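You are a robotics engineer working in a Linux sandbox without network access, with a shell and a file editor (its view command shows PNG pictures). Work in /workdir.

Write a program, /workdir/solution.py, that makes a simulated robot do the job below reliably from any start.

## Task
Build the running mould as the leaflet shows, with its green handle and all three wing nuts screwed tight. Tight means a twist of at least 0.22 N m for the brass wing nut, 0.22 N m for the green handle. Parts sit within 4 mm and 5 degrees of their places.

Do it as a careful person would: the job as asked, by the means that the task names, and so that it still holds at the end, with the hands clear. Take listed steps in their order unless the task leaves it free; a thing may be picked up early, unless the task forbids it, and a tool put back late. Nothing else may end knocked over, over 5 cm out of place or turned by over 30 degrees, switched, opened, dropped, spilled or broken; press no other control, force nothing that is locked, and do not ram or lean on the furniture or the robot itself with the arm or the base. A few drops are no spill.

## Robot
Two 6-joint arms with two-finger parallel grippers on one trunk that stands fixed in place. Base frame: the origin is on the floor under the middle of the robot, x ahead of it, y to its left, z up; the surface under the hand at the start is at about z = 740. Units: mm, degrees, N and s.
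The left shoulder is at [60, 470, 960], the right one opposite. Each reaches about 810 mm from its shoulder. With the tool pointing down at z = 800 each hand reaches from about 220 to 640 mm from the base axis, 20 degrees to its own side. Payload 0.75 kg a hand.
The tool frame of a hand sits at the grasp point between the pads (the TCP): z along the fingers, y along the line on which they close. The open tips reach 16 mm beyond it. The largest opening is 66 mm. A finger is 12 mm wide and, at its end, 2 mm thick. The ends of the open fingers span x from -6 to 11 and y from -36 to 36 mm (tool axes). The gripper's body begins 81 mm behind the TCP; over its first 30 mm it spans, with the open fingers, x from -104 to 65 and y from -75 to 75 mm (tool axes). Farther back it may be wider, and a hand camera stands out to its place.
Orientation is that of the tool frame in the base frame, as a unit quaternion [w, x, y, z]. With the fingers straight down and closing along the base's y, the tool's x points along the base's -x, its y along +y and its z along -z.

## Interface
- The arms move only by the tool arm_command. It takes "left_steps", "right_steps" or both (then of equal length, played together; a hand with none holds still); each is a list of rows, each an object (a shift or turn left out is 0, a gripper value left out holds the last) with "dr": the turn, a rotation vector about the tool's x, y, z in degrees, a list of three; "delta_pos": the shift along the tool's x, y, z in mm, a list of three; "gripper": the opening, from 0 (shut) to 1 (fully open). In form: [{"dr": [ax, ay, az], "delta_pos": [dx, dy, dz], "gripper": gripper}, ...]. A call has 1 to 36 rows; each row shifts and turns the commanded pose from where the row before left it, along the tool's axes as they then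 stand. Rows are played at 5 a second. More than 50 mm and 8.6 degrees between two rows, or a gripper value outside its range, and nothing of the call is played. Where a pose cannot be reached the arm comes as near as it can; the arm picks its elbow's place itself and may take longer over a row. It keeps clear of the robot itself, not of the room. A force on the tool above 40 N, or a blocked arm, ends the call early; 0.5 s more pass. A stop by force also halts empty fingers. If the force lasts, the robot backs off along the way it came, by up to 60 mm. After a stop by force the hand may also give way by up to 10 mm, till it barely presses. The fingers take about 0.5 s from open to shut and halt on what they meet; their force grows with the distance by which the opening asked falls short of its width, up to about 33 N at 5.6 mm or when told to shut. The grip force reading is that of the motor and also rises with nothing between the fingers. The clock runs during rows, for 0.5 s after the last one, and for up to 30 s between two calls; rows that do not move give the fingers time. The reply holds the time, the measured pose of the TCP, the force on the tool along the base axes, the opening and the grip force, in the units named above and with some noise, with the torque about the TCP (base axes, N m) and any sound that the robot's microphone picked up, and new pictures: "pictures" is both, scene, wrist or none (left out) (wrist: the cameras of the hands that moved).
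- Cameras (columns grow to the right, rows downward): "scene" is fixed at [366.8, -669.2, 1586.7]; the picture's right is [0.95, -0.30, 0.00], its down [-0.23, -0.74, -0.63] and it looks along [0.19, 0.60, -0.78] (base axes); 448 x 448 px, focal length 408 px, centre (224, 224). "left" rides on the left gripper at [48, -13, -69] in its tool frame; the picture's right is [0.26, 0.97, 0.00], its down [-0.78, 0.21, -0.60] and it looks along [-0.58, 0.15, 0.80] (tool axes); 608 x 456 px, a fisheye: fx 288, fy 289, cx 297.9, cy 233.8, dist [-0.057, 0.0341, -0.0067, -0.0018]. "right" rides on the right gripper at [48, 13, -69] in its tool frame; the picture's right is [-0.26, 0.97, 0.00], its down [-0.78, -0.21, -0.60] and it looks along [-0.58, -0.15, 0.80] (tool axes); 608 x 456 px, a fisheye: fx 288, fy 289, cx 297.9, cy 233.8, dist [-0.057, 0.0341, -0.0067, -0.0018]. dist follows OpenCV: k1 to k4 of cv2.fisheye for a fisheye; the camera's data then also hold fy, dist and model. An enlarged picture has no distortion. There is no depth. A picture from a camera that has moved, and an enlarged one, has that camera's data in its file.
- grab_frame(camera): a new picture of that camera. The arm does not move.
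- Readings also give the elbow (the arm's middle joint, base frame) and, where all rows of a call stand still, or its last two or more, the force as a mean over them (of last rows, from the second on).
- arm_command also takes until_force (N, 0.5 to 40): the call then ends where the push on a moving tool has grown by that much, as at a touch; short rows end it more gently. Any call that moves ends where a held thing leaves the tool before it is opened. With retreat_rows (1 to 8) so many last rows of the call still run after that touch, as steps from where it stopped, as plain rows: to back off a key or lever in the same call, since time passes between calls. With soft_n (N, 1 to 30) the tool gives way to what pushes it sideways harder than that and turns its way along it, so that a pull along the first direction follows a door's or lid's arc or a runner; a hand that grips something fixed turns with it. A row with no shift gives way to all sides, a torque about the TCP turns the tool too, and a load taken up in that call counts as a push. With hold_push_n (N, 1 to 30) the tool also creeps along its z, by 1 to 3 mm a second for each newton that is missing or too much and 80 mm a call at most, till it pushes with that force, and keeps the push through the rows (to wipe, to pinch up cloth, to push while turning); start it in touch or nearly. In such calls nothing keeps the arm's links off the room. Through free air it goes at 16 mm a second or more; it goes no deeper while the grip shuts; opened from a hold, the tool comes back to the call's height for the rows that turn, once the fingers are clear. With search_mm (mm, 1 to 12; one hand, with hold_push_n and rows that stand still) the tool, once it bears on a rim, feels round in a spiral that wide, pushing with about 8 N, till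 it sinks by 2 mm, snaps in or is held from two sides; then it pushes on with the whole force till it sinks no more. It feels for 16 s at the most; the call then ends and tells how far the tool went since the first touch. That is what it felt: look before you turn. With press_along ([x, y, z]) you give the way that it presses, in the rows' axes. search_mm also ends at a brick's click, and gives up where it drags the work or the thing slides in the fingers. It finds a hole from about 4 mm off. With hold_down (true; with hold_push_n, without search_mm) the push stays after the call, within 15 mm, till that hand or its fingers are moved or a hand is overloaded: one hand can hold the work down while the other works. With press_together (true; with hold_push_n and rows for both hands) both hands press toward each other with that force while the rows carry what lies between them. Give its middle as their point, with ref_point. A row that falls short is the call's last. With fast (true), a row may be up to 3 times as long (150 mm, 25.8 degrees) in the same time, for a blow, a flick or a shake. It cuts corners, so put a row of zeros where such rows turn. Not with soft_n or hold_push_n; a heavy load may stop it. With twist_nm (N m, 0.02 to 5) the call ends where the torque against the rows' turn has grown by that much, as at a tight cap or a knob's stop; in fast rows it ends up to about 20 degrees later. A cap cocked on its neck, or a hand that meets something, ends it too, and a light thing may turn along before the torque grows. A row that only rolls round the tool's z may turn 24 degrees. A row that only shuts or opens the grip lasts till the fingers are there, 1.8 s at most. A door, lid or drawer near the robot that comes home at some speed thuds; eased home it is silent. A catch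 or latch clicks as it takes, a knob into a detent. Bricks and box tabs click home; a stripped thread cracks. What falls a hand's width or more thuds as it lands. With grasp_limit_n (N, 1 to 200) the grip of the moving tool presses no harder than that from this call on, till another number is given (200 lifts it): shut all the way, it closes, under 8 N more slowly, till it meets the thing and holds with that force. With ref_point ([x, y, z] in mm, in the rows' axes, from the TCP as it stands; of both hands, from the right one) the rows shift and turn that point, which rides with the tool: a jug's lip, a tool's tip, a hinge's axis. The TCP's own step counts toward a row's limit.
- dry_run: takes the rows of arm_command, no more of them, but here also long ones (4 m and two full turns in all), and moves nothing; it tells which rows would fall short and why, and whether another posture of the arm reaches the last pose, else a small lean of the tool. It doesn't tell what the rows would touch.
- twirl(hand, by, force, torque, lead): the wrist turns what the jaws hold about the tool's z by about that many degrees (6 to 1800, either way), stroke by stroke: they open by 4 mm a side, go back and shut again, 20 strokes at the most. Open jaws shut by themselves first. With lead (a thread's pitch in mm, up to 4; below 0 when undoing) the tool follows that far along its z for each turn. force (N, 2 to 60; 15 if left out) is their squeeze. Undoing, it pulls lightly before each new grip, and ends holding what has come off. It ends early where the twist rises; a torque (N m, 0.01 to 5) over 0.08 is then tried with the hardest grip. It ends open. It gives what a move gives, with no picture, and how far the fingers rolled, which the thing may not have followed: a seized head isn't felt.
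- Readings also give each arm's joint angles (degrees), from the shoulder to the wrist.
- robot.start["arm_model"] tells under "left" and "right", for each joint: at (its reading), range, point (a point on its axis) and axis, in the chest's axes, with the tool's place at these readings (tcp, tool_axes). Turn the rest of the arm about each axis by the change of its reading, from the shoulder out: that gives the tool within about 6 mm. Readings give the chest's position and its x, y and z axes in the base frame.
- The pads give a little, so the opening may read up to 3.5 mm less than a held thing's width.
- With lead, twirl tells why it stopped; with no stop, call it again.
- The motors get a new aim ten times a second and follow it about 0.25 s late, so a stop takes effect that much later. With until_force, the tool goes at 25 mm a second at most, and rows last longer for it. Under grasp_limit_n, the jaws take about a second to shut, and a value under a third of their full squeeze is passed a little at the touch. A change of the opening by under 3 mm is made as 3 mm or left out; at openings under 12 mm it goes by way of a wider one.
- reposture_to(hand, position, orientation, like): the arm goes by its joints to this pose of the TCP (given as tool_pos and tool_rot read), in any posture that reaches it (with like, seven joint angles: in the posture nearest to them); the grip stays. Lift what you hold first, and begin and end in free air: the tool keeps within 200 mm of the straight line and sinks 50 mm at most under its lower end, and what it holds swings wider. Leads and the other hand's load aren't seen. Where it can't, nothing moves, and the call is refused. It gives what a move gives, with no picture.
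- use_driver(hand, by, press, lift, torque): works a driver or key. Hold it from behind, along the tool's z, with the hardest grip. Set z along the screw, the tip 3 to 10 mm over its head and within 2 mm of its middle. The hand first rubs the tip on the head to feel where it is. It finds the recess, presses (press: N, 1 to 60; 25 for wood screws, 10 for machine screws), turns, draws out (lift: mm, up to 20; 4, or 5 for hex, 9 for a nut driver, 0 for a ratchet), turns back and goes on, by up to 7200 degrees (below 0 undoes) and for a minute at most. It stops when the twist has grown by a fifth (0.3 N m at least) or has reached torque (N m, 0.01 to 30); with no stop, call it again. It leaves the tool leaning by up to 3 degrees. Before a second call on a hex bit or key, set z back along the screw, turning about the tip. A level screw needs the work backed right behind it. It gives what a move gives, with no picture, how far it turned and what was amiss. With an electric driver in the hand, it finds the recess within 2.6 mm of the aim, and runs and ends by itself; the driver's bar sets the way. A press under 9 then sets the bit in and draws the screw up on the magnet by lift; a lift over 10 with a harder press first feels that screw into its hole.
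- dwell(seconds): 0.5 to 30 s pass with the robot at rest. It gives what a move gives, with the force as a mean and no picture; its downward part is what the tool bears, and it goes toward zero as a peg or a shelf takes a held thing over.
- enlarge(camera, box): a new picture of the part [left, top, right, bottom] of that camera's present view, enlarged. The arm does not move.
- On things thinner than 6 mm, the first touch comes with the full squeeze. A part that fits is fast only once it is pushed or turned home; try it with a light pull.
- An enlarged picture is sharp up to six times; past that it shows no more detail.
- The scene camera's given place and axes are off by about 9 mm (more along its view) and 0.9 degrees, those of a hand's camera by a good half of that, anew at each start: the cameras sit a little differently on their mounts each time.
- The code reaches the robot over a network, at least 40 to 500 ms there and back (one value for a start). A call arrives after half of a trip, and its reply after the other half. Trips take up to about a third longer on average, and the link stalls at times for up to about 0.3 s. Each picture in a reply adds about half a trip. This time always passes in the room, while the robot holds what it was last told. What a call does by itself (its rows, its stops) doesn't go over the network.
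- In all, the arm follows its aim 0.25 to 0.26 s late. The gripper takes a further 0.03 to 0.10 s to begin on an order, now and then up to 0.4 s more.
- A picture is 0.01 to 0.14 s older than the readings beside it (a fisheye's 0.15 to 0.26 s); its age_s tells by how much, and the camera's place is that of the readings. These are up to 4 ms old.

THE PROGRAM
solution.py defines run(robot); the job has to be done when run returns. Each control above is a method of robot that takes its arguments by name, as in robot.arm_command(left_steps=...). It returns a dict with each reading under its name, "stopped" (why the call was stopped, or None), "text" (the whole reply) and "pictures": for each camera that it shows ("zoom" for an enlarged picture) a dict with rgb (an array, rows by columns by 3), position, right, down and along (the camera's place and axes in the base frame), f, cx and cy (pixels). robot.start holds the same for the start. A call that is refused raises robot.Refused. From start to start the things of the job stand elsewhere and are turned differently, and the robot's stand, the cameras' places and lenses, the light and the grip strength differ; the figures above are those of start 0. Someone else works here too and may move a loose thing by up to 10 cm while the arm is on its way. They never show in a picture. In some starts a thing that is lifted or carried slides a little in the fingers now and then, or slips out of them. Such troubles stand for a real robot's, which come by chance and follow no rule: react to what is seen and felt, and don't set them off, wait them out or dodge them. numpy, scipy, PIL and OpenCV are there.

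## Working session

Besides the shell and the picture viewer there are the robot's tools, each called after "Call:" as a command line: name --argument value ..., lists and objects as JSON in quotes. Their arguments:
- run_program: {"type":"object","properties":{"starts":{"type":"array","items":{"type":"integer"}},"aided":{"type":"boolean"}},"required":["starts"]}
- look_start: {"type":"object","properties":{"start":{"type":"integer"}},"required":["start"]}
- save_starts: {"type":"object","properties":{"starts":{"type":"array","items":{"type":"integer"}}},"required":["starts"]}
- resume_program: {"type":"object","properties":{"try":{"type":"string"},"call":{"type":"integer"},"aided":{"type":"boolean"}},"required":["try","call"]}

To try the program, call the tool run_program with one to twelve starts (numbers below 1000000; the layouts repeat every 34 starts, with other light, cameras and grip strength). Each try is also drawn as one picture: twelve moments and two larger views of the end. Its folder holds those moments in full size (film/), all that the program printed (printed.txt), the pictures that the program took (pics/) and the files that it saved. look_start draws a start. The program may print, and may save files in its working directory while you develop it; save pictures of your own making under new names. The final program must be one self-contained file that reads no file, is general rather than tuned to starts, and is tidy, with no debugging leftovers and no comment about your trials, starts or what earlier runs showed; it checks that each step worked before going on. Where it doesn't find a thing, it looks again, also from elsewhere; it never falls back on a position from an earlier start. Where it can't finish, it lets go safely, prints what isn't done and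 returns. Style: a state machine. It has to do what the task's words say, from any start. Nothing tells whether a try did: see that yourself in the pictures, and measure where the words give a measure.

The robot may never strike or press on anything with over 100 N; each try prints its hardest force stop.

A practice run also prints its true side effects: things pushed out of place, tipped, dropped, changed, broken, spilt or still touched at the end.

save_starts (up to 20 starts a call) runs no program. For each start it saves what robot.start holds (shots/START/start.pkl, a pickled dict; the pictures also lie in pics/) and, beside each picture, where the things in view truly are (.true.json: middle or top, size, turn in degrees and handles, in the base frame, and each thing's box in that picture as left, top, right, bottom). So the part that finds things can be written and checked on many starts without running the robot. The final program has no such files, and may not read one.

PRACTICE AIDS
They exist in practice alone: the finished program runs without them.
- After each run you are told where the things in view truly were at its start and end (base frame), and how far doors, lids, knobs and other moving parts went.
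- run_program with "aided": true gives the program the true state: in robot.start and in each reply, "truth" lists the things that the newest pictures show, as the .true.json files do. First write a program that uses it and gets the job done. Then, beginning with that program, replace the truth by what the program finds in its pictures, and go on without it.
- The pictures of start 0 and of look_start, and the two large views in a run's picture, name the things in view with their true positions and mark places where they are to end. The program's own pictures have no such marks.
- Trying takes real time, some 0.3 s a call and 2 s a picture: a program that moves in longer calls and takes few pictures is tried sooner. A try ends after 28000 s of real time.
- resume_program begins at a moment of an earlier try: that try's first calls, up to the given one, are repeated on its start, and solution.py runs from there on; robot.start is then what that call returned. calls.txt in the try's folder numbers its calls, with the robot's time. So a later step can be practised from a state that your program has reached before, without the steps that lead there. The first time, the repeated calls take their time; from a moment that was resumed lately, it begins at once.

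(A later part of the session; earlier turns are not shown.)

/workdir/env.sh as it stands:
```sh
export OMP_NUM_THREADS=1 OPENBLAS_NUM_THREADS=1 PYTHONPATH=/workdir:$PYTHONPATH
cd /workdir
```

```bash
. /workdir/env.sh; cd /workdir; wc -l src/*.py; ls runs | tail -5
```

```text
    39 src/dev0.py
    54 src/dev1.py
    30 src/e2.py
    11 src/e3.py
    22 src/e4.py
    30 src/e5.py
    13 src/e6.py
     5 src/e7.py
     9 src/e8.py
     8 src/go.py
    45 src/kin0.py
   113 src/p1_geometry.py
   186 src/p2_shapes.py
   201 src/p3_vision.py
   283 src/p4_arms.py
   229 src/p5_motion.py
   193 src/p6_finding.py
   468 src/p7_planning.py
   292 src/p8_handling.py
   374 src/p9_building.py
   225 src/p9z_job.py
    75 src/vis0.py
    67 src/x0.py
    15 src/x1.py
    14 src/x2.py
    14 src/x3.py
    20 src/x4.py
     9 src/x5.py
    21 src/x6.py
    10 src/x7.py
    15 src/x8.py
  3090 total
038_start0
038_start17
038_start3
038_start8
039_start3
```

```bash
. /workdir/env.sh; cd /workdir; cat src/p9_building.py
```

```text
# ---------------------------------------------------------------- building the mould

FEELERS = np.vstack([np.zeros((2, 3)), circle(0.9, 5)[[0, 2, 4, 1, 3]], circle(1.7, 5)[[1, 3, 0, 2, 4]], circle(2.5, 4)[[1, 3, 0, 2]]])
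SWINGS = (0, 0, 1, -1, 0, 2, -2, 1, -1, 0, 3, -3, 0, 0, 0, 0)
RIDGE = np.mgrid[-9:10:18, 60:151:10, 73:74].reshape(3, -1).T
PINCHES, BACKLASH = fan([0, 140, 64], -Z, X, 8, 23, TILTS[:7]), 0.25
Gate = collections.namedtuple('Gate', 'height points lean', defaults=[np.zeros(3)])


def gates(state, flipped):
    """The heights above its seat at which these points of a part may catch, and the way to lean it past."""
    far = (-89 if flipped else 89) * X
    return {State.STOCK: [Gate(61, [[0, 0, 18]]), Gate(21.5, [[0, 25, 18]])],
            State.TEMPLATE: [Gate(32.7, [[0, 132, 70]]), Gate(14, [[0, 20, 56]], -X), Gate(8.9, [[0, 0, 70]])],
            State.LOW_BRACE: [Gate(30.7, [far]), Gate(19, [-far])], State.HIGH_BRACE: [Gate(19, [far, -far])]}[state]


def feelers(gate, pivot):
    """Small moves with which a part feels its way past a gate; it swings about the pivot once that sits on a stud."""
    points = np.array(gate.points)
    if pivot is None:
        return [shifted(turned(np.eye(4), rz(0.4 * swing), points.mean(0)), off) for off, swing in zip(FEELERS, SWINGS)]
    return [shifted(turned(np.eye(4), rz(np.degrees(swing / norm((points[0] - pivot)[:2]))), pivot), (1 + index % 3) * gate.lean)
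            for index, swing in enumerate(SWINGS[:12])]


class Builder(Handler):
    """Puts the parts on the slipper's studs."""

    @property
    def slipper(self):
        return self.named('slipper')[0]

    def stud(self, name):
        return apply(levelled(self.named(STUDS[name].part)[0].T, BENCH), STUDS[name].top)

    def seats(self, state):
        """Where the part of a step belongs, as the mould now stands."""
        part, stud, nominal = PLACES[state]
        if part == 'template':
            return levelled(self.named('stock')[0].T, BENCH)[None]
        if part == 'brace':
            return brace_seats(self.stud(stud), self.stud('stock'), BENCH + nominal[0, 2, 3])
        if part in SCREWS:
            return seats(self.stud(stud)[:2], BENCH + nominal[0, 2, 3], ANY_WAY)
        return levelled(self.slipper.T, BENCH) @ nominal

    def mount(self, body, T):
        body.T = T
        body.mount(self.slipper)

    def track(self, views, aloft=False):
        """Fits the slipper and what is mounted on it to new pictures, if these show enough of it."""
        slipper, before = self.slipper, levelled(self.slipper.T, BENCH)
        riders = {body: body.seat for body in self.bodies if body.base is slipper}
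        loose = {body: slack([0.4, 0.4, 0.2], [0.2, 0.2, 1], pivot=body.T[:3, 3] - body.centre) for body in riders}
        loose[slipper] = slack([4, 4, 4], [2, 2, 3]) if aloft else slack([4, 4, 0.3], [0.2, 0.2, 3])

        def reset(T):
            slipper.T = T
            for body, seat in riders.items():
                body.seat = seat

        def attempt(T):
            reset(T)
            scores = np.array(list(fit(views, loose, self.others(*loose)).values()))
            return scores.prod(1).sum() / (scores[:, 1].sum() + 5), scores[:, 1].sum()

        score, count = attempt(before)
        if count < 40:
            trace(self, 'track: too little', count)
            return reset(before)
        if score < 0.55:
            pivot = views[0].arm.tool(views[0].q)[:3, 3]
            starts = [shifted(turned(before, rz(yaw), pivot), by) for yaw in (0, -4, 4) for by in [0, *circle(5, 5)]]
            starts += [turned(before, rz(yaw), pivot) for yaw in range(-8, -41, -5)]
            score, count = attempt(max(starts, key=attempt))
        if score < SEEN:
            reset(before)
            raise Lost(slipper, 'is not where it was')
        swinging = [body for body in self.named('stock') + self.named('template') if body in riders]
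        if swinging and max(view.sees(apply(swinging[-1].T, RIDGE), self.bodies).mean() for view in views) > 0.4:
            riders.update({body: seats(CENTRE_STUD, 0, [np.clip(azimuth(swinging[-1].seat[:3, 0]), -2, 2)])[0] for body in swinging})
        trace(self, 'track', score, int(count), difference(slipper.T, before)[[0, 1, 2, 5]], *[f'stock yaw {azimuth(s[:3, 0]):.2f}' for b, s in riders.items() if b.name == 'stock'])
        reset(slipper.T)

    def watch(self, arm, quiet=False):
        self.quiet = quiet
        view = self.glance(arm)
        self.track([view])
        self.quiet = False
        return view

    def height(self, body, T, points):
        """How far the highest of these points of a body lies above its place at T."""
        return (apply(body.T, points) - apply(T, points))[:, 2].max()

    def feed(self, arm, goal, points, floor, step=2.5):
        """Lowers the load in short steps till these points of it are down to floor above their goal.

        It ends early where the load stands on something. Returns the height that is left.
        """
        stalls, left = 0, self.height(arm.load, goal(), points)
        while left > floor and stalls < 2:
            down = 3.5 if stalls else np.clip((left - floor) / 1.5, 2.5, step)
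            self.follow(arm, [self.posture(arm, shifted(goal(), (left - down) * Z) @ inv(arm.hold))], 0.1)
            self.watch(arm, True)
            before, left = left, self.height(arm.load, goal(), points)
            stalls = stalls + 1 if before - left < 1 else 0
            trace(self, 'feed', *(apply(inv(goal()) @ arm.load.T, points) - points).round(1), f'tip {rvec(arm.hold)[1]:.1f}')
        return left

    def lower(self, arm, state, way):
        """Lets the load down over its studs, this way round. The template starts aside, so that its plate misses the stock."""
        body, passes, met = arm.load, gates(state, way), np.zeros((0, 3))
        first, aside = passes[0].height, 4.0 * (state is State.TEMPLATE)

        def seat():
            return self.seats(state)[way]

        def above(height, off=0.0):
            return seat() @ pose(None, [off, 0, height]) @ inv(arm.hold)

        self.reach(arm, seat() @ pose(None, OVERHEAD[body.name]) @ inv(arm.hold))
        self.watch(arm)
        if aside:
            self.line(arm, above(OVERHEAD[body.name][2], aside))
            self.feed(arm, lambda: seat() @ pose(None, aside * X), passes[0].points, first + 14, 10)
        self.place(arm, above(first + 8), speed=30)
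        self.watch(arm)
        for gate in passes:
            moves, met = feelers(gate, met[0] if len(met) else None), np.vstack([met, gate.points])
            self.feed(arm, lambda: seat() @ moves[0], met, gate.height + 5, 5)
            for move in moves:
                if self.feed(arm, lambda: seat() @ move, met, gate.height - 4) < gate.height - 3:
                    break
                self.line(arm, above(gate.height + 3), 20)
                self.watch(arm)
            else:
                raise Setback(f'the {body.name} does not go over its studs')
        if self.feed(arm, seat, met, -3, 4) > 2.5:
            raise Setback(f'the {body.name} does not go home')
        self.let_go(arm)
        self.mount(body, seat())
        self.watch(arm)

    def overview(self, count):
        """So many pictures of the whole mould from different sides."""
        views = self.look_round(self.slipper.at(self.slipper.T @ pose(None, 50 * Y + 20 * Z)), count, 250)
        self.track(views)
        return views

    def skew(self):
        """Sees by how many degrees the stock stands askew in the slipper."""
        self.overview(1)
        return azimuth(self.named('stock')[0].seat[:3, 0])

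    def square(self, skew):
        """Pinches the far end of the loose stock so that it swings square; the braces do not fit otherwise."""
        def tool(grasp):
            return levelled(self.slipper.T, BENCH) @ seats(CENTRE_STUD, 0, [-BACKLASH * np.sign(skew)])[0] @ grasp.T

        others = self.others(*self.named('stock'), *self.named('template'))
        cost, arm, grasp = min(((strain(arm, tool(grasp)[None], fine=True)[0] + tightness(arm, tool(grasp), grasp.opening, others) + grasp.cost,
                                 arm, grasp) for arm in self.arms for grasp in PINCHES), key=lambda option: option[0])
        if not np.isfinite(cost):
            raise Setback('no hand can set the stock square')
        self.grip(arm, grasp.opening)
        self.reach(arm, backed(tool(grasp), RISE))
        self.watch(arm)
        self.place(arm, tool(grasp), 0.7, 30)
        self.grip(arm, 0)
        self.grip(arm, grasp.opening)
        self.withdraw(arm, backed(arm.tool(), RISE))


# ---------------------------------------------------------------- screwing

PITCH, ROLL, WIDE, PULL = 1.25, 160.0, 56.0, 7.0
HOLD = 14.0
SEATED, TIGHT, ENOUGH = 0.07, 0.52, 0.4
Twist = collections.namedtuple('Twist', 'push behind deeper opening sweep')
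TWISTS = dict(nut=Twist(3, 80, 2, 22, 105), handle=Twist(12, 0, 0, 0, 70))


class Screwer(Builder):
    """Turns the handle and the wing nuts on; the other hand holds the mould down for the last twist."""

    def upright(self, arm, point, roll):
        """A pose for the load upright at a point, with the wrist rolled about so far clockwise."""
        outward = (point - arm.shoulder) * [1, 1, 0]
        T = frame(-Z, np.cross(Z, outward), point) @ pose(rz(roll)) @ arm.hold
        return pose(levelled(T, 0)[:3, :3], point)

    def roll(self, arm, by, rate=100.0, **options):
        """Turns only the wrist, clockwise by so many degrees, at so many a second."""
        count = max(int(np.ceil(abs(by) / rate * 5)), 1)
        aims = [arm.aim + np.eye(6)[5] * arm.side * by * share for share in np.linspace(0, 1, count + 1)[1:]]
        return self.play(arm, aims + aims[-1:], **options)

    def on_stud(self, body, stud):
        return pose(levelled(body.T, 0)[:3, :3], [*self.stud(stud)[:2], body.T[2, 3]])

    def holds(self, arm, stud):
        """Pulls lightly at the load; tells whether the stud comes along with it."""
        start = arm.tool()
        self.line(arm, shifted(start, PULL * Z), 20)
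        self.track([self.glance(arm)], True)
        apart = arm.load.T[2, 3] - apply(self.named(STUDS[stud].part)[0].T, STUDS[stud].top)[2]
        trace(self, 'pull', apart, arm.tool()[2, 3] - start[2, 3], self.slipper.T[2, 3] - BENCH, rvec(self.slipper.T)[:2])
        self.line(arm, start, 15)
        self.watch(arm)
        return apart < 0.5

    def start_thread(self, arm, stud):
        """Sets the load on a stud, turns it till its thread has taken, and opens the fingers."""
        body, foot = arm.load, np.zeros((1, 3))

        def at(height, roll, off=0):
            return self.upright(arm, self.stud(stud) + off + height * Z, roll)

        def wind(height, first, last, off):
            rolls = np.linspace(first, last, 17)[1:]
            self.follow(arm, [self.posture(arm, at(height, roll, off) @ inv(arm.hold)) for roll in rolls], relax=False)
            self.watch(arm)

        self.reach(arm, at(25, -ROLL) @ inv(arm.hold))
        self.watch(arm)
        for off in FEELERS[:8]:
            self.place(arm, at(5, -ROLL, off) @ inv(arm.hold), 1.0, 30)
            self.watch(arm)
            rest = self.feed(arm, lambda: at(0, -ROLL, off), foot, -4)
            try:
                wind(rest - 3.5, -ROLL, ROLL, off)
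                trace(self, 'thread', rest, self.height(body, at(0, ROLL), foot), arm.q[5], arm.width)
                taken = self.height(body, at(0, ROLL), foot) < min(rest - 0.7, -2.1) or self.holds(arm, stud)
            except Setback as setback:
                arm.load = None
                raise Lost(body, f'was left on its stud: {setback}') from setback
            if taken:
                self.grip(arm, WIDE)
                arm.load = None
                return self.mount(body, self.on_stud(body, stud))
            wind(1, ROLL, -ROLL, off)
        raise Setback(f'the thread of the {body.name} does not take')

    def sight(self, arm, body, stud):
        """Sees how far a screw on its stud has turned and sunk."""
        view = self.watch(arm)
        starts = [self.on_stud(body, stud) @ pose(rz(yaw)) for yaw in range(0, 180, 20 if body.name == 'nut' else 180)]
        before = body.T
        score = best_fit([view], body, self.others(body), starts, slack([0.5, 0.5, 1.5], [0.5, 0.5, 15]))
        trace(self, 'sight', body.name, score, 'height', body.T[2, 3] - self.stud(stud)[2], 'yaw', azimuth(body.seat[:3, 0]), difference(body.T, before)[[0, 1, 2, 5]])
        if score < SEEN:
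            body.mount(None)
            raise Lost(body, 'is not on its stud')
        self.mount(body, self.on_stud(body, stud))

    def stances(self, arm, body, stud, behind, sweep):
        """Tool poses round a screw with the fingers so far behind its wings, from which the wrist can sweep on."""
        T = self.on_stud(body, stud)
        tools = np.array([T @ pose(rz(behind + yaw)) @ GRASPS[body.name][0].T for yaw in range(0, 360, 180 if body.name == 'nut' else 15)])
        rolls = arm.side * arm.postures(tools)[:, 5]
        return [tools[i] for i in np.argsort(rolls) if -ROLL - 6 < rolls[i] < ROLL + 6 - sweep]

    def hover(self, arm, T):
        """Brings the open fingers above a tool pose at a screw."""
        self.back_off(arm)
        self.grip(arm, WIDE)
        self.reach(arm, shifted(T, RISE * Z))

    def straddle(self, arm, body, stud, T):
        """Stands the open fingers round a screw in this pose, corrected by a look at the screw."""
        stance = inv(body.T) @ T

        def tool():
            options = [body.T @ pose(rz(yaw)) @ stance for yaw in (0, 180)]
            return min(options, key=lambda option: gap(option, T)[1])

        if arm.tool()[2, 3] > T[2, 3] + 15:
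            self.sight(arm, body, stud)
            self.line(arm, tool(), 35)
        else:
            self.roll(arm, arm.side * (self.posture(arm, T)[5] - arm.q[5]))
        self.sight(arm, body, stud)
        if self.settle(arm, tool(), 0.9, 4) > 4:
            raise Setback(f'the fingers do not get round the {body.name}')

    def stroke(self, body, stud, undo=False):
        """Gives a screw one stroke of the wrist, bearing down so that the mould stays put; tells whether it met a stop."""
        arm = min(self.arms, key=lambda arm: upright_strain(arm, body.centre[None] + 15 * Z)[0] + ramp(norm(arm.tool()[:3, 3] - body.centre), 50, 100))
        stances = self.stances(arm, body, stud, 0, 140)
        if not stances:
            raise Lost(self.slipper, 'is out of reach')
        T = stances[-undo]
        if arm.adrift or gap(arm.tool(), T)[0] > 10:
            self.hover(arm, T)
        self.straddle(arm, body, stud, T)
        self.grip(arm, 0)
        self.lean(arm, TWISTS[body.name].push)
        start, near, stopped = arm.side * arm.q[5], body.T[2, 3] < self.stud(stud)[2] - 4.7, False
        try:
            self.roll(arm, -150 if undo else ROLL - start, 45 if near else 100, twist_nm=1 if undo else SEATED)
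        except Stopped as stop:
            stopped = True
            if 'torque' not in str(stop):
                raise
        rolled = arm.side * arm.q[5] - start
        trace(self, 'stroke', start, rolled, stopped, arm.twist, arm.width)
        self.mount(body, shifted(body.T @ pose(rz(-rolled)), -rolled / 360 * PITCH * Z))
        self.lean(arm, 0)
        self.grip(arm, WIDE)
        if stopped or undo:
            self.back_off(arm)
        return stopped

    def run_down(self, body, stud, seat):
        """Turns a screw down till it meets its seat at this height."""
        if not any(self.stroke(body, stud) and body.T[2, 3] < seat + 1.2 for _ in range(14)):
            raise Setback(f'the {body.name} does not come down on its seat')

    def prop(self, state, worker, postures):
        """The cost and the pose with which the other hand best holds the mould, clear of the worker's postures."""
        arm, tools, best = self.other(worker), levelled(self.slipper.T, BENCH) @ props(state), (np.inf, None)
        for cost, T in sorted(zip(strain(arm, tools, True), tools), key=lambda option: option[0]):
            for back in (0, RISE):
                above = backed(shifted(T, 12 * Z), back, True)
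                q, hand = arm.postures(above), [arm.hand(above, 0)]
                free = room(arm, q, hand, self.bodies) if cost < best[0] and np.isfinite(q).all() else 0
                apart = min(arm_gap(arm, q, hand, worker, posture) for posture in postures) if free > 4 else 0
                cost += ramp(free, 11, 4) + ramp(apart, 40, 15) if apart > 15 else np.inf
            best = min(best, (cost, T), key=lambda option: option[0])
        return best

    def hold_down(self, arm, T):
        self.grip(arm, 0)
        self.go(arm, self.posture(arm, backed(shifted(T, 12 * Z), RISE, True)))
        self.press(arm, T, HOLD)

    def team(self, state, body):
        """The cost, the arm and the pose for the last twist of a screw, and the pose in which the other hand holds the mould."""
        twist, stud, options = TWISTS[body.name], PLACES[state].stud, []
        for arm in self.arms:
            for T in self.stances(arm, body, stud, twist.behind, twist.sweep)[::1 if body.name == 'nut' else 4]:
                swept = arm.postures(np.array([T @ pose(rz(roll)) for roll in np.linspace(0, twist.sweep, 4)] + [shifted(T, RISE * Z)]))
                cost = upright_strain(arm, T[None, :3, 3])[0]
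                if np.isfinite(swept).all() and all(cost + 0.5 < option[0] for option in options):
                    holding, prop = self.prop(state, arm, swept)
                    options.append((cost + holding, arm, shifted(T, -twist.deeper * Z), prop))
        return min(options, key=lambda option: option[0], default=(np.inf, None, None, None))

    def tighten(self, state, body):
        """Twists a seated screw tight: the handle in the grip, a nut by the sides of its wings. Tells whether it is."""
        twist, stud, (cost, arm, T, prop) = TWISTS[body.name], PLACES[state].stud, self.team(state, body)
        if not np.isfinite(cost):
            raise Setback('no hand can hold the mould')
        self.hover(arm, T)
        self.hold_down(self.other(arm), prop)
        self.straddle(arm, body, stud, T)
        self.grip(arm, twist.opening)
        start, most = arm.q[5], 0.0
        while most < TIGHT and arm.side * (arm.q[5] - start) < twist.sweep - 5:
            self.roll(arm, 4 if arm.twist > 0.17 else 8, 20)
            most = max(most, arm.twist)
            trace(self, 'twist', arm.side * (arm.q[5] - start), arm.twist, arm.width)
        self.grip(arm, WIDE)
        self.sight(arm, body, stud)
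        self.back_off(arm)
        self.back_off(self.other(arm))
        return most > ENOUGH
```

```bash
. /workdir/env.sh; cd /workdir; cat src/p9z_job.py src/go.py; cat src/p8_handling.py
```

```text
# ---------------------------------------------------------------- the job

THINGS = dict(leaflet=1, stock=1, slipper=1, brace=2, template=1, rest=1, handle=1, nut=3)
PATIENCE, AWKWARD, SQUARE = 8, 4.5, 0.55


class Job(Screwer):
    """The state machine: a state for each step of the leaflet, and one that deals with setbacks."""

    def __init__(self, robot):
        super().__init__(robot)
        self.site = self.trouble = None
        self.parts, self.finished, self.setbacks = {}, set(), collections.Counter()

    def run(self):
        handlers = {State.SURVEY: self.look_about, State.PREPARE: self.prepare, State.SLIPPER: self.set_slipper,
                    State.CHECK: self.check, State.RECOVER: self.recover, State.GIVE_UP: self.give_up}
        handlers.update({state: functools.partial(self.screw_on if place.part in SCREWS else self.put_on, state)
                         for state, place in PLACES.items() if place.stud})
        state = self.pending()
        while state is not State.DONE:
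            try:
                trace(self, '==', state.name)
                state = handlers[state]()
            except Exception as trouble:
                print(f'{state.name}: {trouble}')
                trace(self, blame(trouble))
                self.trouble = trouble
                self.setbacks[self.pending()] += 1
                if state is State.GIVE_UP:
                    return
                state = State.RECOVER if self.setbacks[self.pending()] < PATIENCE else State.GIVE_UP

    def pending(self):
        return next(state for state in State if state not in self.finished)

    def finish(self, state):
        self.finished.add(state)
        return self.pending()

    def part(self, state):
        """The part for a step: of like parts, the one in a hand, or else by the shortest ways."""
        if state in self.parts and self.parts[state].base:
            return self.parts[state]
        name = PLACES[state].part
        steps = [s for s, place in PLACES.items() if place.part == name and not (s in self.parts and self.parts[s].base)]
        loose, held = [body for body in self.named(name) if not body.base], [arm.load for arm in self.arms]

        def cost(order):
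            ways = [norm(body.centre - (self.site @ PLACES[s].seats[0])[:3, 3]) ** 2 for s, body in zip(steps, order)]
            return order[0] not in held, sum(ways)

        self.parts.update(zip(steps, min(itertools.permutations(loose), key=cost)))
        return self.parts[state]

    def look_about(self):
        """Calibrates the arms and finds all things; what is missing is sought again from other postures."""
        self.bodies, views = [], self.survey(10.0 * bool(self.setbacks))
        if not calibrate(self.arms, views):
            raise Setback('the pictures of the bench do not agree')
        self.bench = bench_outline(views)
        for again in (False, True):
            for name, count in THINGS.items():
                if len(self.named(name)) < count:
                    self.bodies += find(views, name, LEAFLET_AREA if name == 'leaflet' else WORK_AREA, self.bench, self.bodies,
                                        count - len(self.named(name)))
            missing = [name for name, count in THINGS.items() if len(self.named(name)) < count]
            trace(self, *[f'{b.name[:4]} {b.score:.2f}' for b in self.bodies], missing)
            if missing and not again:
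                views += self.survey(10.0)
        if set(missing) - {'leaflet'}:
            raise Setback(f'not found: {", ".join(missing)}')
        return self.finish(State.SURVEY)

    def prepare(self):
        """Chooses where to build, and clears that site."""
        if self.site is None:
            self.site = self.best_site()
            trace(self, 'site', self.site[:2, 3], azimuth(self.site[:3, 0]), gap(self.site, self.slipper.T))
        self.make_room(False)
        return self.finish(State.PREPARE)

    def best_site(self):
        """The site that does best in a rehearsal, of those that look about as good at first sight."""
        options = []
        for site, rough in zip(*sites(self, self.slipper)):
            if all(rough + 16 < cost for cost, _ in options):
                options.append((rough + self.rehearse(site), site))
                trace(self, 'site?', site[:2, 3], azimuth(site[:3, 0]), rough, options[-1][0] - rough)
        return min(options, key=lambda option: option[0])[1]

    def rehearse(self, site):
        """What it would cost to bring the large parts to a site and to tighten the screws there."""
        stage, cost, mould = copy.copy(self), 0.0, ghosts(site)
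        fixtures = [body for body in self.bodies if body.name not in GRASPS]
        gone = [body for body in self.others(*fixtures) if min(separation(body, ghost) for ghost in mould[:2]) < ELBOW_ROOM]
        for index, (state, place) in enumerate(PLACES.items()):
            if place.part in SCREWS:
                stage.bodies, screw = fixtures + mould[:index + 1], mould[index]
                cost += min(2 * max(stage.team(state, screw.at(screw.T @ pose(rz(yaw))))[0] for yaw in (0, 60, 120)), 2 * DEAD_END)
            elif place.part != 'brace':
                body = self.named(place.part)[0]
                cost += min(Plan(self, body, site @ place.seats, 0.0, mould[:index], gone=gone).total, DEAD_END)
                gone.append(body)
        return cost

    def make_room(self, foresee):
        """Puts aside the parts that lie on the site and, with foresight, those that the mould would bar the way to."""
        self.reserved = ghosts(self.site)
        states = [state for state, place in PLACES.items() if place.stud and state not in self.finished]
        for state in states * 2:
            body, standing = self.part(state), ghosts(self.site, state)
            task, held = (body, self.site @ PLACES[state].seats, 0.0, standing), any(arm.load is body for arm in self.arms)
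            if body.base:
                continue
            if foresee and not held and not self.failures[body] and picking_cost(self, body, self.others(body)) > AWKWARD and best_slide(self, body):
                self.slide(body)
            move = held or min(separation(body, ghost) for ghost in standing[:2]) < ELBOW_ROOM - 6
            if foresee and not move:
                gone = [self.part(earlier) for earlier in states[:states.index(state)]]
                move = Plan(self, *task, aside=True).total + 0.7 < min(Plan(self, *task, gone=gone).total, DEAD_END)
            if move:
                self.put_aside(*task)

    def put_aside(self, body, goals, costs, standing):
        step = self.bring(body, goals, costs, standing, True)
        self.put(step.arm, step.T)

    def set_slipper(self):
        if (np.array(gap(self.site, self.slipper.T)) > (12, 5)).any():
            step = self.bring(self.slipper, [self.site])
            self.put(step.arm, step.T)
        self.site = levelled(self.slipper.T, BENCH)
        self.make_room(True)
        return self.finish(State.SLIPPER)

    def put_on(self, state):
        body = self.part(state)
        if not body.base:
            step = self.bring(body, self.seats(state))
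            self.lower(step.arm, state, int(np.argmin([gap(seat, step.T)[1] for seat in self.seats(state)])))
        return self.finish(state)

    def screw_on(self, state):
        body, stud = self.part(state), PLACES[state].stud
        if not body.base:
            self.start_thread(self.bring(body, self.seats(state)).arm, stud)
        for attempt in range(5):
            self.run_down(body, stud, self.seats(state)[0, 2, 3])
            skew = self.skew() if state is State.HANDLE and attempt < 4 else 0
            if abs(skew) < SQUARE + 0.1 * attempt:
                break
            self.stroke(body, stud, undo=True)
            self.square(skew)
        if not self.tighten(state, body):
            raise Setback(f'the {body.name} is not tight yet')
        return self.finish(state)

    def check(self):
        """Looks the mould over from several sides and takes the hands away."""
        views = self.overview(3)
        for state, body in self.parts.items():
            twin = body.at(body.T)
            score = refine(views, twin, self.others(body), loose=slack(2, 2))
            trace(self, state.name, score, difference(twin.T, body.T))
            if score < SEEN or norm(twin.centre - body.centre) > 4:
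                print(f'The {state.name.lower().replace("_", " ")} was not seen in its place at the end.')
        for arm in self.arms:
            self.park(arm)
        print('All steps are done.')
        return State.DONE

    def free_hands(self, anyhow):
        for arm in self.arms:
            if arm.load and arm.width < 0.5 * arm.grasp.width:
                self.dropped(arm)
            if not arm.load and arm.width > 3 and self.clearance(arm, arm.q) < 15:
                self.grip(arm, arm.width + 16)
        for arm in sorted(self.arms, key=lambda arm: bool(arm.load)):
            self.back_off(arm)
        for arm in self.arms:
            if arm.load:
                self.unload(arm, anyhow)

    def try_place(self, views, body):
        """Mounts a lost part if the views show it in its place or on its stud."""
        state = self.pending()
        if self.parts.get(state) is not body or body.base:
            return
        self.track(nearest_views(views, self.slipper, self.others(self.slipper), 4))
        places, screw = self.seats(state), body.name in SCREWS
        twin = body.at(shifted(places[0], 3 * screw * Z))
        known = self.others(body)
        score = best_fit(nearest_views(views, twin, known, 4), twin, known, shifted(places, 3 * screw * Z), slack([1, 1, 3], [1, 1, 15]))
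        off = twin.T[:3, 3] - places[0, :3, 3]
        trace(self, 'in place?', score, off)
        if score > 0.5 and norm(off[:2]) < 3 and off[2] < (7.5 if screw else 2.5):
            self.mount(body, twin.T)

    def recover(self):
        """Frees the hands and looks again where everything is."""
        count, lost = self.setbacks[self.pending()], getattr(self.trouble, 'body', None)
        self.free_hands(count > 2)
        if State.SURVEY in self.finished:
            views, loose = self.survey(10.0 * (count > 1)), self.others(*(arm.load for arm in self.arms))
            if lost in loose:
                views += self.look_round(lost, 3, 200 + lost.shape.radius)
                self.try_place(views, lost)
            if lost in self.review(views, loose):
                raise Lost(lost, 'is nowhere to be seen')
        return self.pending()

    def give_up(self):
        """Says what is not done, puts down what is held and takes the hands away."""
        print('Not done:', ', '.join(state.name.lower().replace('_', ' ') for state in PLACES if state not in self.finished))
        try:
            self.free_hands(True)
        finally:
            for arm in self.arms:
                self.park(arm)
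        return State.DONE


def run(robot):
    Job(robot).run()
PATIENCE=3
def run(robot):
    if 'CALL' in globals():
        rig=restore(robot,Job)
        for k,v in dict(site=None,trouble=None,parts={},finished={State.SURVEY},setbacks=collections.Counter()).items(): rig.__dict__.setdefault(k,v)
    else:
        robot=Log(robot); rig=Job(robot); robot.rig=rig
    rig.run(); finish(rig)
# ---------------------------------------------------------------- handling the parts

SEEN = 0.36
NEAR = 14.0
DRAG = 8.0


class Stuck(Setback):
    """No hand can get at a part."""

    def __init__(self, body):
        super().__init__(f'there is no free way to move the {body.name}')
        self.body = body


def levelled(T, z):
    return pose(rz(azimuth(T[:3, 0])), [T[0, 3], T[1, 3], z])


def best_fit(views, body, known, starts, loose, reaches=(8, 4, 2)):
    """Fits the body from each of these poses, leaves it at the best and returns its score."""
    twins = [body.at(T) for T in starts]
    scores = [refine(views, twin, known, reaches, loose) for twin in twins]
    best = int(np.argmax(np.array(scores) + 0.01 * (np.arange(len(scores)) == 0)))
    body.T = twins[best].T
    return scores[best]


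class Handler(Rig):
    """Looks for the parts, picks them up, passes them on and puts them down."""

    def glance(self, arm):
        """A picture from the arm at rest; it also tells how the load sits in the fingers."""
        self.play(arm, [arm.aim])
        view = self.view(arm)
        if arm.load:
            self.inspect(arm, view)
        return view

    def inspect(self, arm, view):
        body, tool = arm.load, arm.tool(view.q)
        if arm.width < 0.5 * arm.grasp.width:
            raise self.dropped(arm)
        loose, known = slack([3, 1, 3], [2, 6, 2], tool[:3, :3], tool[:3, 3] - body.centre), self.others(body)
        seeming, slides = shifted(arm.hold, arm.illusion), [pose(None, by * X) for by in (0, -3, 3)]
        score = best_fit([view], body, known, [tool @ slide @ seeming for slide in slides], loose)
        if score < 0.85 * arm.sureness:
            slides = [pose(ry(tip), x * X + z * Z) for tip, x, z in itertools.product((0, -9, 9), (0, -6, 6), (0, -4, 4))]
            score = best_fit([view], body, known, [body.T] + [tool @ slide @ seeming for slide in slides], loose)
        trace(self, 'inspect', body.name, f'{score:.2f}', difference(inv(tool) @ body.T, seeming), arm.width, arm.illusion)
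        arm.hold, arm.sureness = shifted(inv(tool) @ body.T, -arm.illusion), score
        arm.grasp, body.T = arm.grasp.at(inv(arm.hold)), tool @ arm.hold

    def confirm(self, view, body):
        """Fits a part that lies on the bench to a new picture."""
        before, known = body.T, self.others(body)
        score = refine([view], body, known)
        if score < 0.55:
            shifts = [shifted(before, by) for by in circle(4, 6)] + [shifted(before, by) for by in circle(9, 10)]
            score = best_fit([view], body, known, [body.T] + shifts, None)
        trace(self, 'confirm', body.name, f'{score:.2f}', difference(body.T, before))
        if score < SEEN:
            body.T = before
            raise Lost(body, 'is not where it was')

    def vantage(self, arm, body, distance, taken=()):
        """A posture from which the arm's camera sees a body well, and not as these views do."""
        cameras = []
        for bearing, height, roll in itertools.product(range(0, 360, 30), (45, 60, 80), range(0, 360, 30)):
            back = rz(bearing) @ ry(-height) @ X
            if all(angle_between(back, view.centre - body.centre) > 30 for view in taken):
                cameras.append(frame(-back, rz(roll) @ X, body.centre + distance * back) @ pose(rx(-12)))
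        cameras = np.array(cameras)
        tools = cameras @ inv(arm.eye())
        postures = arm.postures(tools)
        cost = strain(arm, tools) + np.nan_to_num(np.abs(postures - arm.q) @ [1, 1, 1, 0.5, 0.5, 0.3]) / 150
        points, found = apply(body.T, probes(body.name)[0][:40]), []
        for index in np.argsort(cost)[:min(40, np.isfinite(cost).sum())]:
            if self.clearance(arm, postures[index]) > 25:
                seen = View(arm.picture, cameras[index], [arm.hand(tools[index], whole=False)]).sees(points, self.others(body)).mean()
                found.append((cost[index] + 4 * (1 - seen), postures[index]))
        return min(found, key=lambda f: f[0], default=(np.inf, None))

    def look_round(self, body, count, distance):
        """Pictures of a body's place from several sides, taken by empty hands."""
        views = []
        for _ in range(count):
            options = [(*self.vantage(arm, body, distance, views), arm) for arm in self.arms if not arm.load]
            cost, goal, arm = min(options, key=lambda option: option[0], default=(np.inf, None, None))
            if np.isfinite(cost):
                self.go(arm, goal)
                views.append(self.glance(arm))
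        return views

    def review(self, views, bodies):
        """Fits these bodies to new views, and searches them for those that are not where they were; returns the missing."""
        doubts, missing = {}, []
        for body in bodies:
            twin, known = body.at(body.T), self.others(body)
            near = nearest_views(views, twin, known, 6) if body.base is None else []
            score = refine(near, twin, known) if near else 1.0
            body.T = twin.T if score > SEEN else body.T
            if score < 0.55:
                doubts[body] = score
        for body, score in list(doubts.items()):
            known = self.others(*doubts, *(other for other in self.bodies if other.base is body))
            found = find(views, body.name, LEAFLET_AREA if body.name == 'leaflet' else WORK_AREA, self.bench, known)
            trace(self, 'doubt', body.name, score, *[x for f in found for x in (f.score, difference(f.T, body.T))])
            if found and found[0].score > score:
                body.T = found[0].T
            elif score < SEEN:
                missing.append(body)
            del doubts[body]
        return missing

    def park(self, arm):
        self.go(arm, PARK)

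    def reach(self, arm, T):
        """Takes the tool to a pose by a free way; the other arm makes room."""
        self.park(self.other(arm))
        self.go(arm, self.posture(arm, T))

    def place(self, arm, T, within=1.2, speed=60.0):
        self.line(arm, T, speed)
        return self.settle(arm, T, within, 3)

    def withdraw(self, arm, T):
        """Takes the tool straight away to a pose, or upwards as best it can."""
        if np.isfinite(arm.postures(T)).all():
            self.line(arm, T)
        else:
            self.follow(arm, [arm.raised(arm.q, RISE)], 0.2)

    def back_off(self, arm):
        """Takes a hand away from what it is near: a load upwards, empty fingers by the freest way."""
        def freedom(way):
            postures = arm.postures(np.array([shifted(arm.tool(), by * way) for by in (8, 20, 35)]))
            return sum(self.clearance(arm, q) if np.isfinite(q).all() else -FAR for q in postures)

        if arm.push:
            arm.push = 0.0
            self.line(arm, shifted(arm.tool(), 12 * Z), 20)
        for _ in range(3):
            if self.clearance(arm, arm.q) < 15:
                way = Z if arm.load else max((Z, -way_in(arm.tool()), -arm.tool()[:3, 2]), key=freedom)
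                self.withdraw(arm, shifted(arm.tool(), 35 * way))

    def lean(self, arm, force):
        """Bears down with this force on what the hand touches or grips."""
        way, aims = bool(force) * np.clip((self.posture(arm, shifted(arm.tool(), -8 * Z)) - arm.q) / 0.2, -1, 1), []
        for arm.push in np.linspace(arm.push, force, 5):
            aims.append(arm.aim_for(arm.q, way))
        self.play(arm, aims + aims[-1:])

    def press(self, arm, T, force):
        """Brings shut fingertips down on what they touch at T, and keeps them pressed on it."""
        self.place(arm, shifted(T, 10 * Z), 2.5)
        self.line(arm, shifted(T, -Z), 20)
        self.lean(arm, force)
        trace(self, 'pressing', difference(arm.tool(), T)[:3], angle_between(T[:3, 2], -Z))
        if arm.tool()[2, 3] < T[2, 3] - 6:
            raise Setback('the fingertips have missed what they were to press on')

    def take(self, arm, body, grasp):
        """Closes the fingers on a part that they stand round."""
        self.grip(arm, 0)
        if not -6 < arm.width - grasp.width < 4:
            width = arm.width
            self.grip(arm, grasp.opening)
            raise Lost(body, f'was not gripped as meant: the fingers closed to {width:.0f} mm')
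        seen, meant = inv(arm.tool()) @ body.T, inv(grasp.T)
        tip = rvec(seen[:3, :3] @ meant[:3, :3].T)[1]
        slide = apply(seen @ grasp.T, np.zeros(3)) * [1, 0, 1]
        arm.load, arm.hold, arm.sureness, arm.illusion = body, pose(ry(tip), slide) @ meant, 0.55, np.zeros(3)
        arm.grasp = grasp.at(inv(arm.hold))

    def gauge(self, arm):
        """Learns how far the camera misjudges a narrow load, while that still stands where it is known to be."""
        known = arm.hold
        self.glance(arm)
        arm.illusion = (arm.hold @ inv(known))[:3, 3] * [1, 0, 1]
        arm.hold = shifted(arm.hold, -arm.illusion)

    def pick(self, arm, body, grasp):
        self.grip(arm, grasp.opening)
        self.reach(arm, backed(body.T @ grasp.T, RISE))
        self.confirm(self.glance(arm), body)
        self.place(arm, backed(body.T @ grasp.T, NEAR))
        self.confirm(self.glance(arm), body)
        self.failures[body, grasp] += 1
        self.line(arm, body.T @ grasp.T, 30)
        if self.settle(arm, body.T @ grasp.T, 0.8, 3) > 4:
            raise Lost(body, 'could not be reached: the fingers met something')
        self.take(arm, body, grasp)
        self.failures[body, grasp] -= 1
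        if body.name == 'stock':
            self.gauge(arm)
        self.withdraw(arm, shifted(arm.tool(), RISE * Z))
        self.glance(arm)

    def let_go(self, arm, aloft=False):
        self.grip(arm, arm.grasp.opening)
        arm.load = None
        self.withdraw(arm, backed(arm.tool(), RISE, aloft))

    def put(self, arm, T):
        body = arm.load
        self.reach(arm, shifted(T, RISE * Z) @ inv(arm.hold))
        self.glance(arm)
        self.place(arm, shifted(T, 6 * Z) @ inv(arm.hold))
        self.line(arm, shifted(T, -Z) @ inv(arm.hold), 15)
        self.let_go(arm)
        body.T = T
        self.confirm(self.glance(arm), body)

    def unload(self, arm, anyhow):
        """Puts a load down where it can be taken again; if need be, lets go of it as it is held, just above the bench."""
        body = arm.load
        steps = Plan(self, body, [body.T], np.inf, aside=True).steps
        if len(steps) == 1:
            return self.put(arm, steps[0].T)
        poses, costs = set_downs(self, body, [body.T[:3, :3]])
        tools = poses @ inv(arm.hold)
        tools = shifted(tools, max(0, 3 - lowest(arm.hand(tools[0], arm.grasp.opening))) * Z)
        for T in tools[np.argsort(costs + strain(arm, tools))[:300 * anyhow]]:
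            if tightness(arm, T, arm.grasp.opening, self.others(body)) < 1:
                return self.put(arm, T @ arm.hold)

    def hand_over(self, giver, T, taker, grasp):
        body, views = giver.load, []
        self.reach(giver, T @ inv(giver.hold))
        self.glance(giver)
        self.grip(taker, grasp.opening)
        self.go(taker, self.posture(taker, backed(body.T @ grasp.T, RISE, True)))
        for back, slides in ((RISE, itertools.product((0, -6, 6), (0, -5, 5, -10, 10))), (NEAR, [(0, 0)])):
            self.place(taker, backed(body.T @ grasp.T, back, True))
            views.append(self.glance(taker))
            before, starts = body.T, [giver.tool() @ shifted(giver.hold, [x, 0, z]) for x, z in slides]
            score = best_fit(views, body, self.others(body), starts, slack(3, 4))
            trace(self, 'taker sees', score, difference(inv(giver.tool()) @ body.T, giver.hold))
            giver.hold = inv(giver.tool()) @ (body.T if score > SEEN else before)
        self.failures[body, grasp] += 1
        self.place(taker, body.T @ grasp.T, 1.0, 30)
        self.take(taker, body, grasp)
        self.failures[body, grasp] -= 1
        self.let_go(giver, True)
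        self.glance(taker)

    def slide(self, body):
        """Lays shut fingertips on a part that no grasp gets at, and slides it along the bench."""
        way = best_slide(self, body)
        if not way:
            raise Stuck(body)
        (arm, T, by), before = way, body.centre
        trace(self, 'slide', body.name, arm.name, by, angle_between(T[:3, 2], -Z))
        self.reach(arm, shifted(T, RISE * Z))
        self.confirm(self.glance(arm), body)
        self.grip(arm, 0)
        self.failures[body] += 1
        self.press(arm, shifted(T, body.centre - before), DRAG)
        self.line(arm, shifted(arm.tool(), by), 40)
        trace(self, 'slid', difference(arm.tool(), shifted(T, by))[:3])
        body.T = shifted(body.T, by)
        self.back_off(arm)
        self.grip(arm, OPEN)
        if self.review(self.look_round(body, 2, 200 + body.shape.radius), [body]) or (body.centre - before) @ unit(by) < 15:
            raise Lost(body, 'has not slid as meant')

    def bring(self, body, goals, costs=0.0, ghosts=(), aside=False):
        """Moves a part till a hand holds it ready for the last step of its plan; returns that step."""
        for _ in range(10):
            steps = Plan(self, body, goals, costs, ghosts, aside).steps
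            trace(self, body.name, show(steps))
            if not steps and any(arm.load is body for arm in self.arms):
                raise Stuck(body)
            if not steps:
                self.slide(body)
                continue
            step = steps[0]
            if len(steps) == 1:
                return step
            if step.kind == START:
                body.T = step.T
                self.pick(step.arm, body, step.grasp)
            elif step.kind == DOWN:
                self.put(step.arm, step.T)
            else:
                self.hand_over(step.arm, step.T, steps[1].arm, steps[1].grasp)
        raise Setback(f'the {body.name} does not get to its place')
```

Call:
resume_program --try "038_start3" --call 384 --aided true

```text
start 3: the program ran to its end; ended at 1842 s after 585 calls; force stops 0; side effects: none; picture: runs/040_start3/film.png
truly, at the start (base frame, mm): mould slipper middle [386.0, 17.0, 791.0], turned 76.0 degrees; mould stock middle [596.0, 116.0, 791.0], turned -118.0 degrees; zinc template middle [625.0, 407.0, 748.0], turned 168.0 degrees; red brace middle [616.0, -127.0, 746.0], turned 118.0 degrees; red brace middle [588.0, -460.0, 746.0], turned 127.0 degrees; green handle middle [434.0, -368.0, 757.0], turned 63.0 degrees; brass wing nut middle [442.0, -301.0, 748.0], turned -173.0 degrees; brass wing nut middle [363.0, -382.0, 748.0], turned -8.0 degrees; brass wing nut middle [461.0, -242.0, 748.0], turned -119.0 degrees; template rest middle [581.0, 295.0, 781.0], turned -104.0 degrees
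truly, at the end (base frame, mm): mould slipper middle [342.0, -90.0, 791.0], turned -156.0 degrees; mould stock middle [369.0, -147.0, 791.0], turned -155.0 degrees; zinc template middle [374.0, -159.0, 777.0], turned -155.0 degrees; red brace middle [555.0, -268.0, 746.0], turned 117.0 degrees; red brace middle [588.0, -460.0, 746.0], turned 127.0 degrees; green handle middle [346.0, -97.0, 834.0], turned 54.0 degrees; brass wing nut middle [378.0, -522.0, 749.0], turned -90.0 degrees; brass wing nut middle [363.0, -382.0, 748.0], turned -8.0 degrees; brass wing nut middle [499.0, -563.0, 747.0], turned 149.0 degrees
HANDLE: the slipper is not where it was
HANDLE: the fingertips have missed what they were to press on
HANDLE: the fingertips have missed what they were to press on
Not done: handle, low brace, high brace, low nut, high nut, stock nut
```

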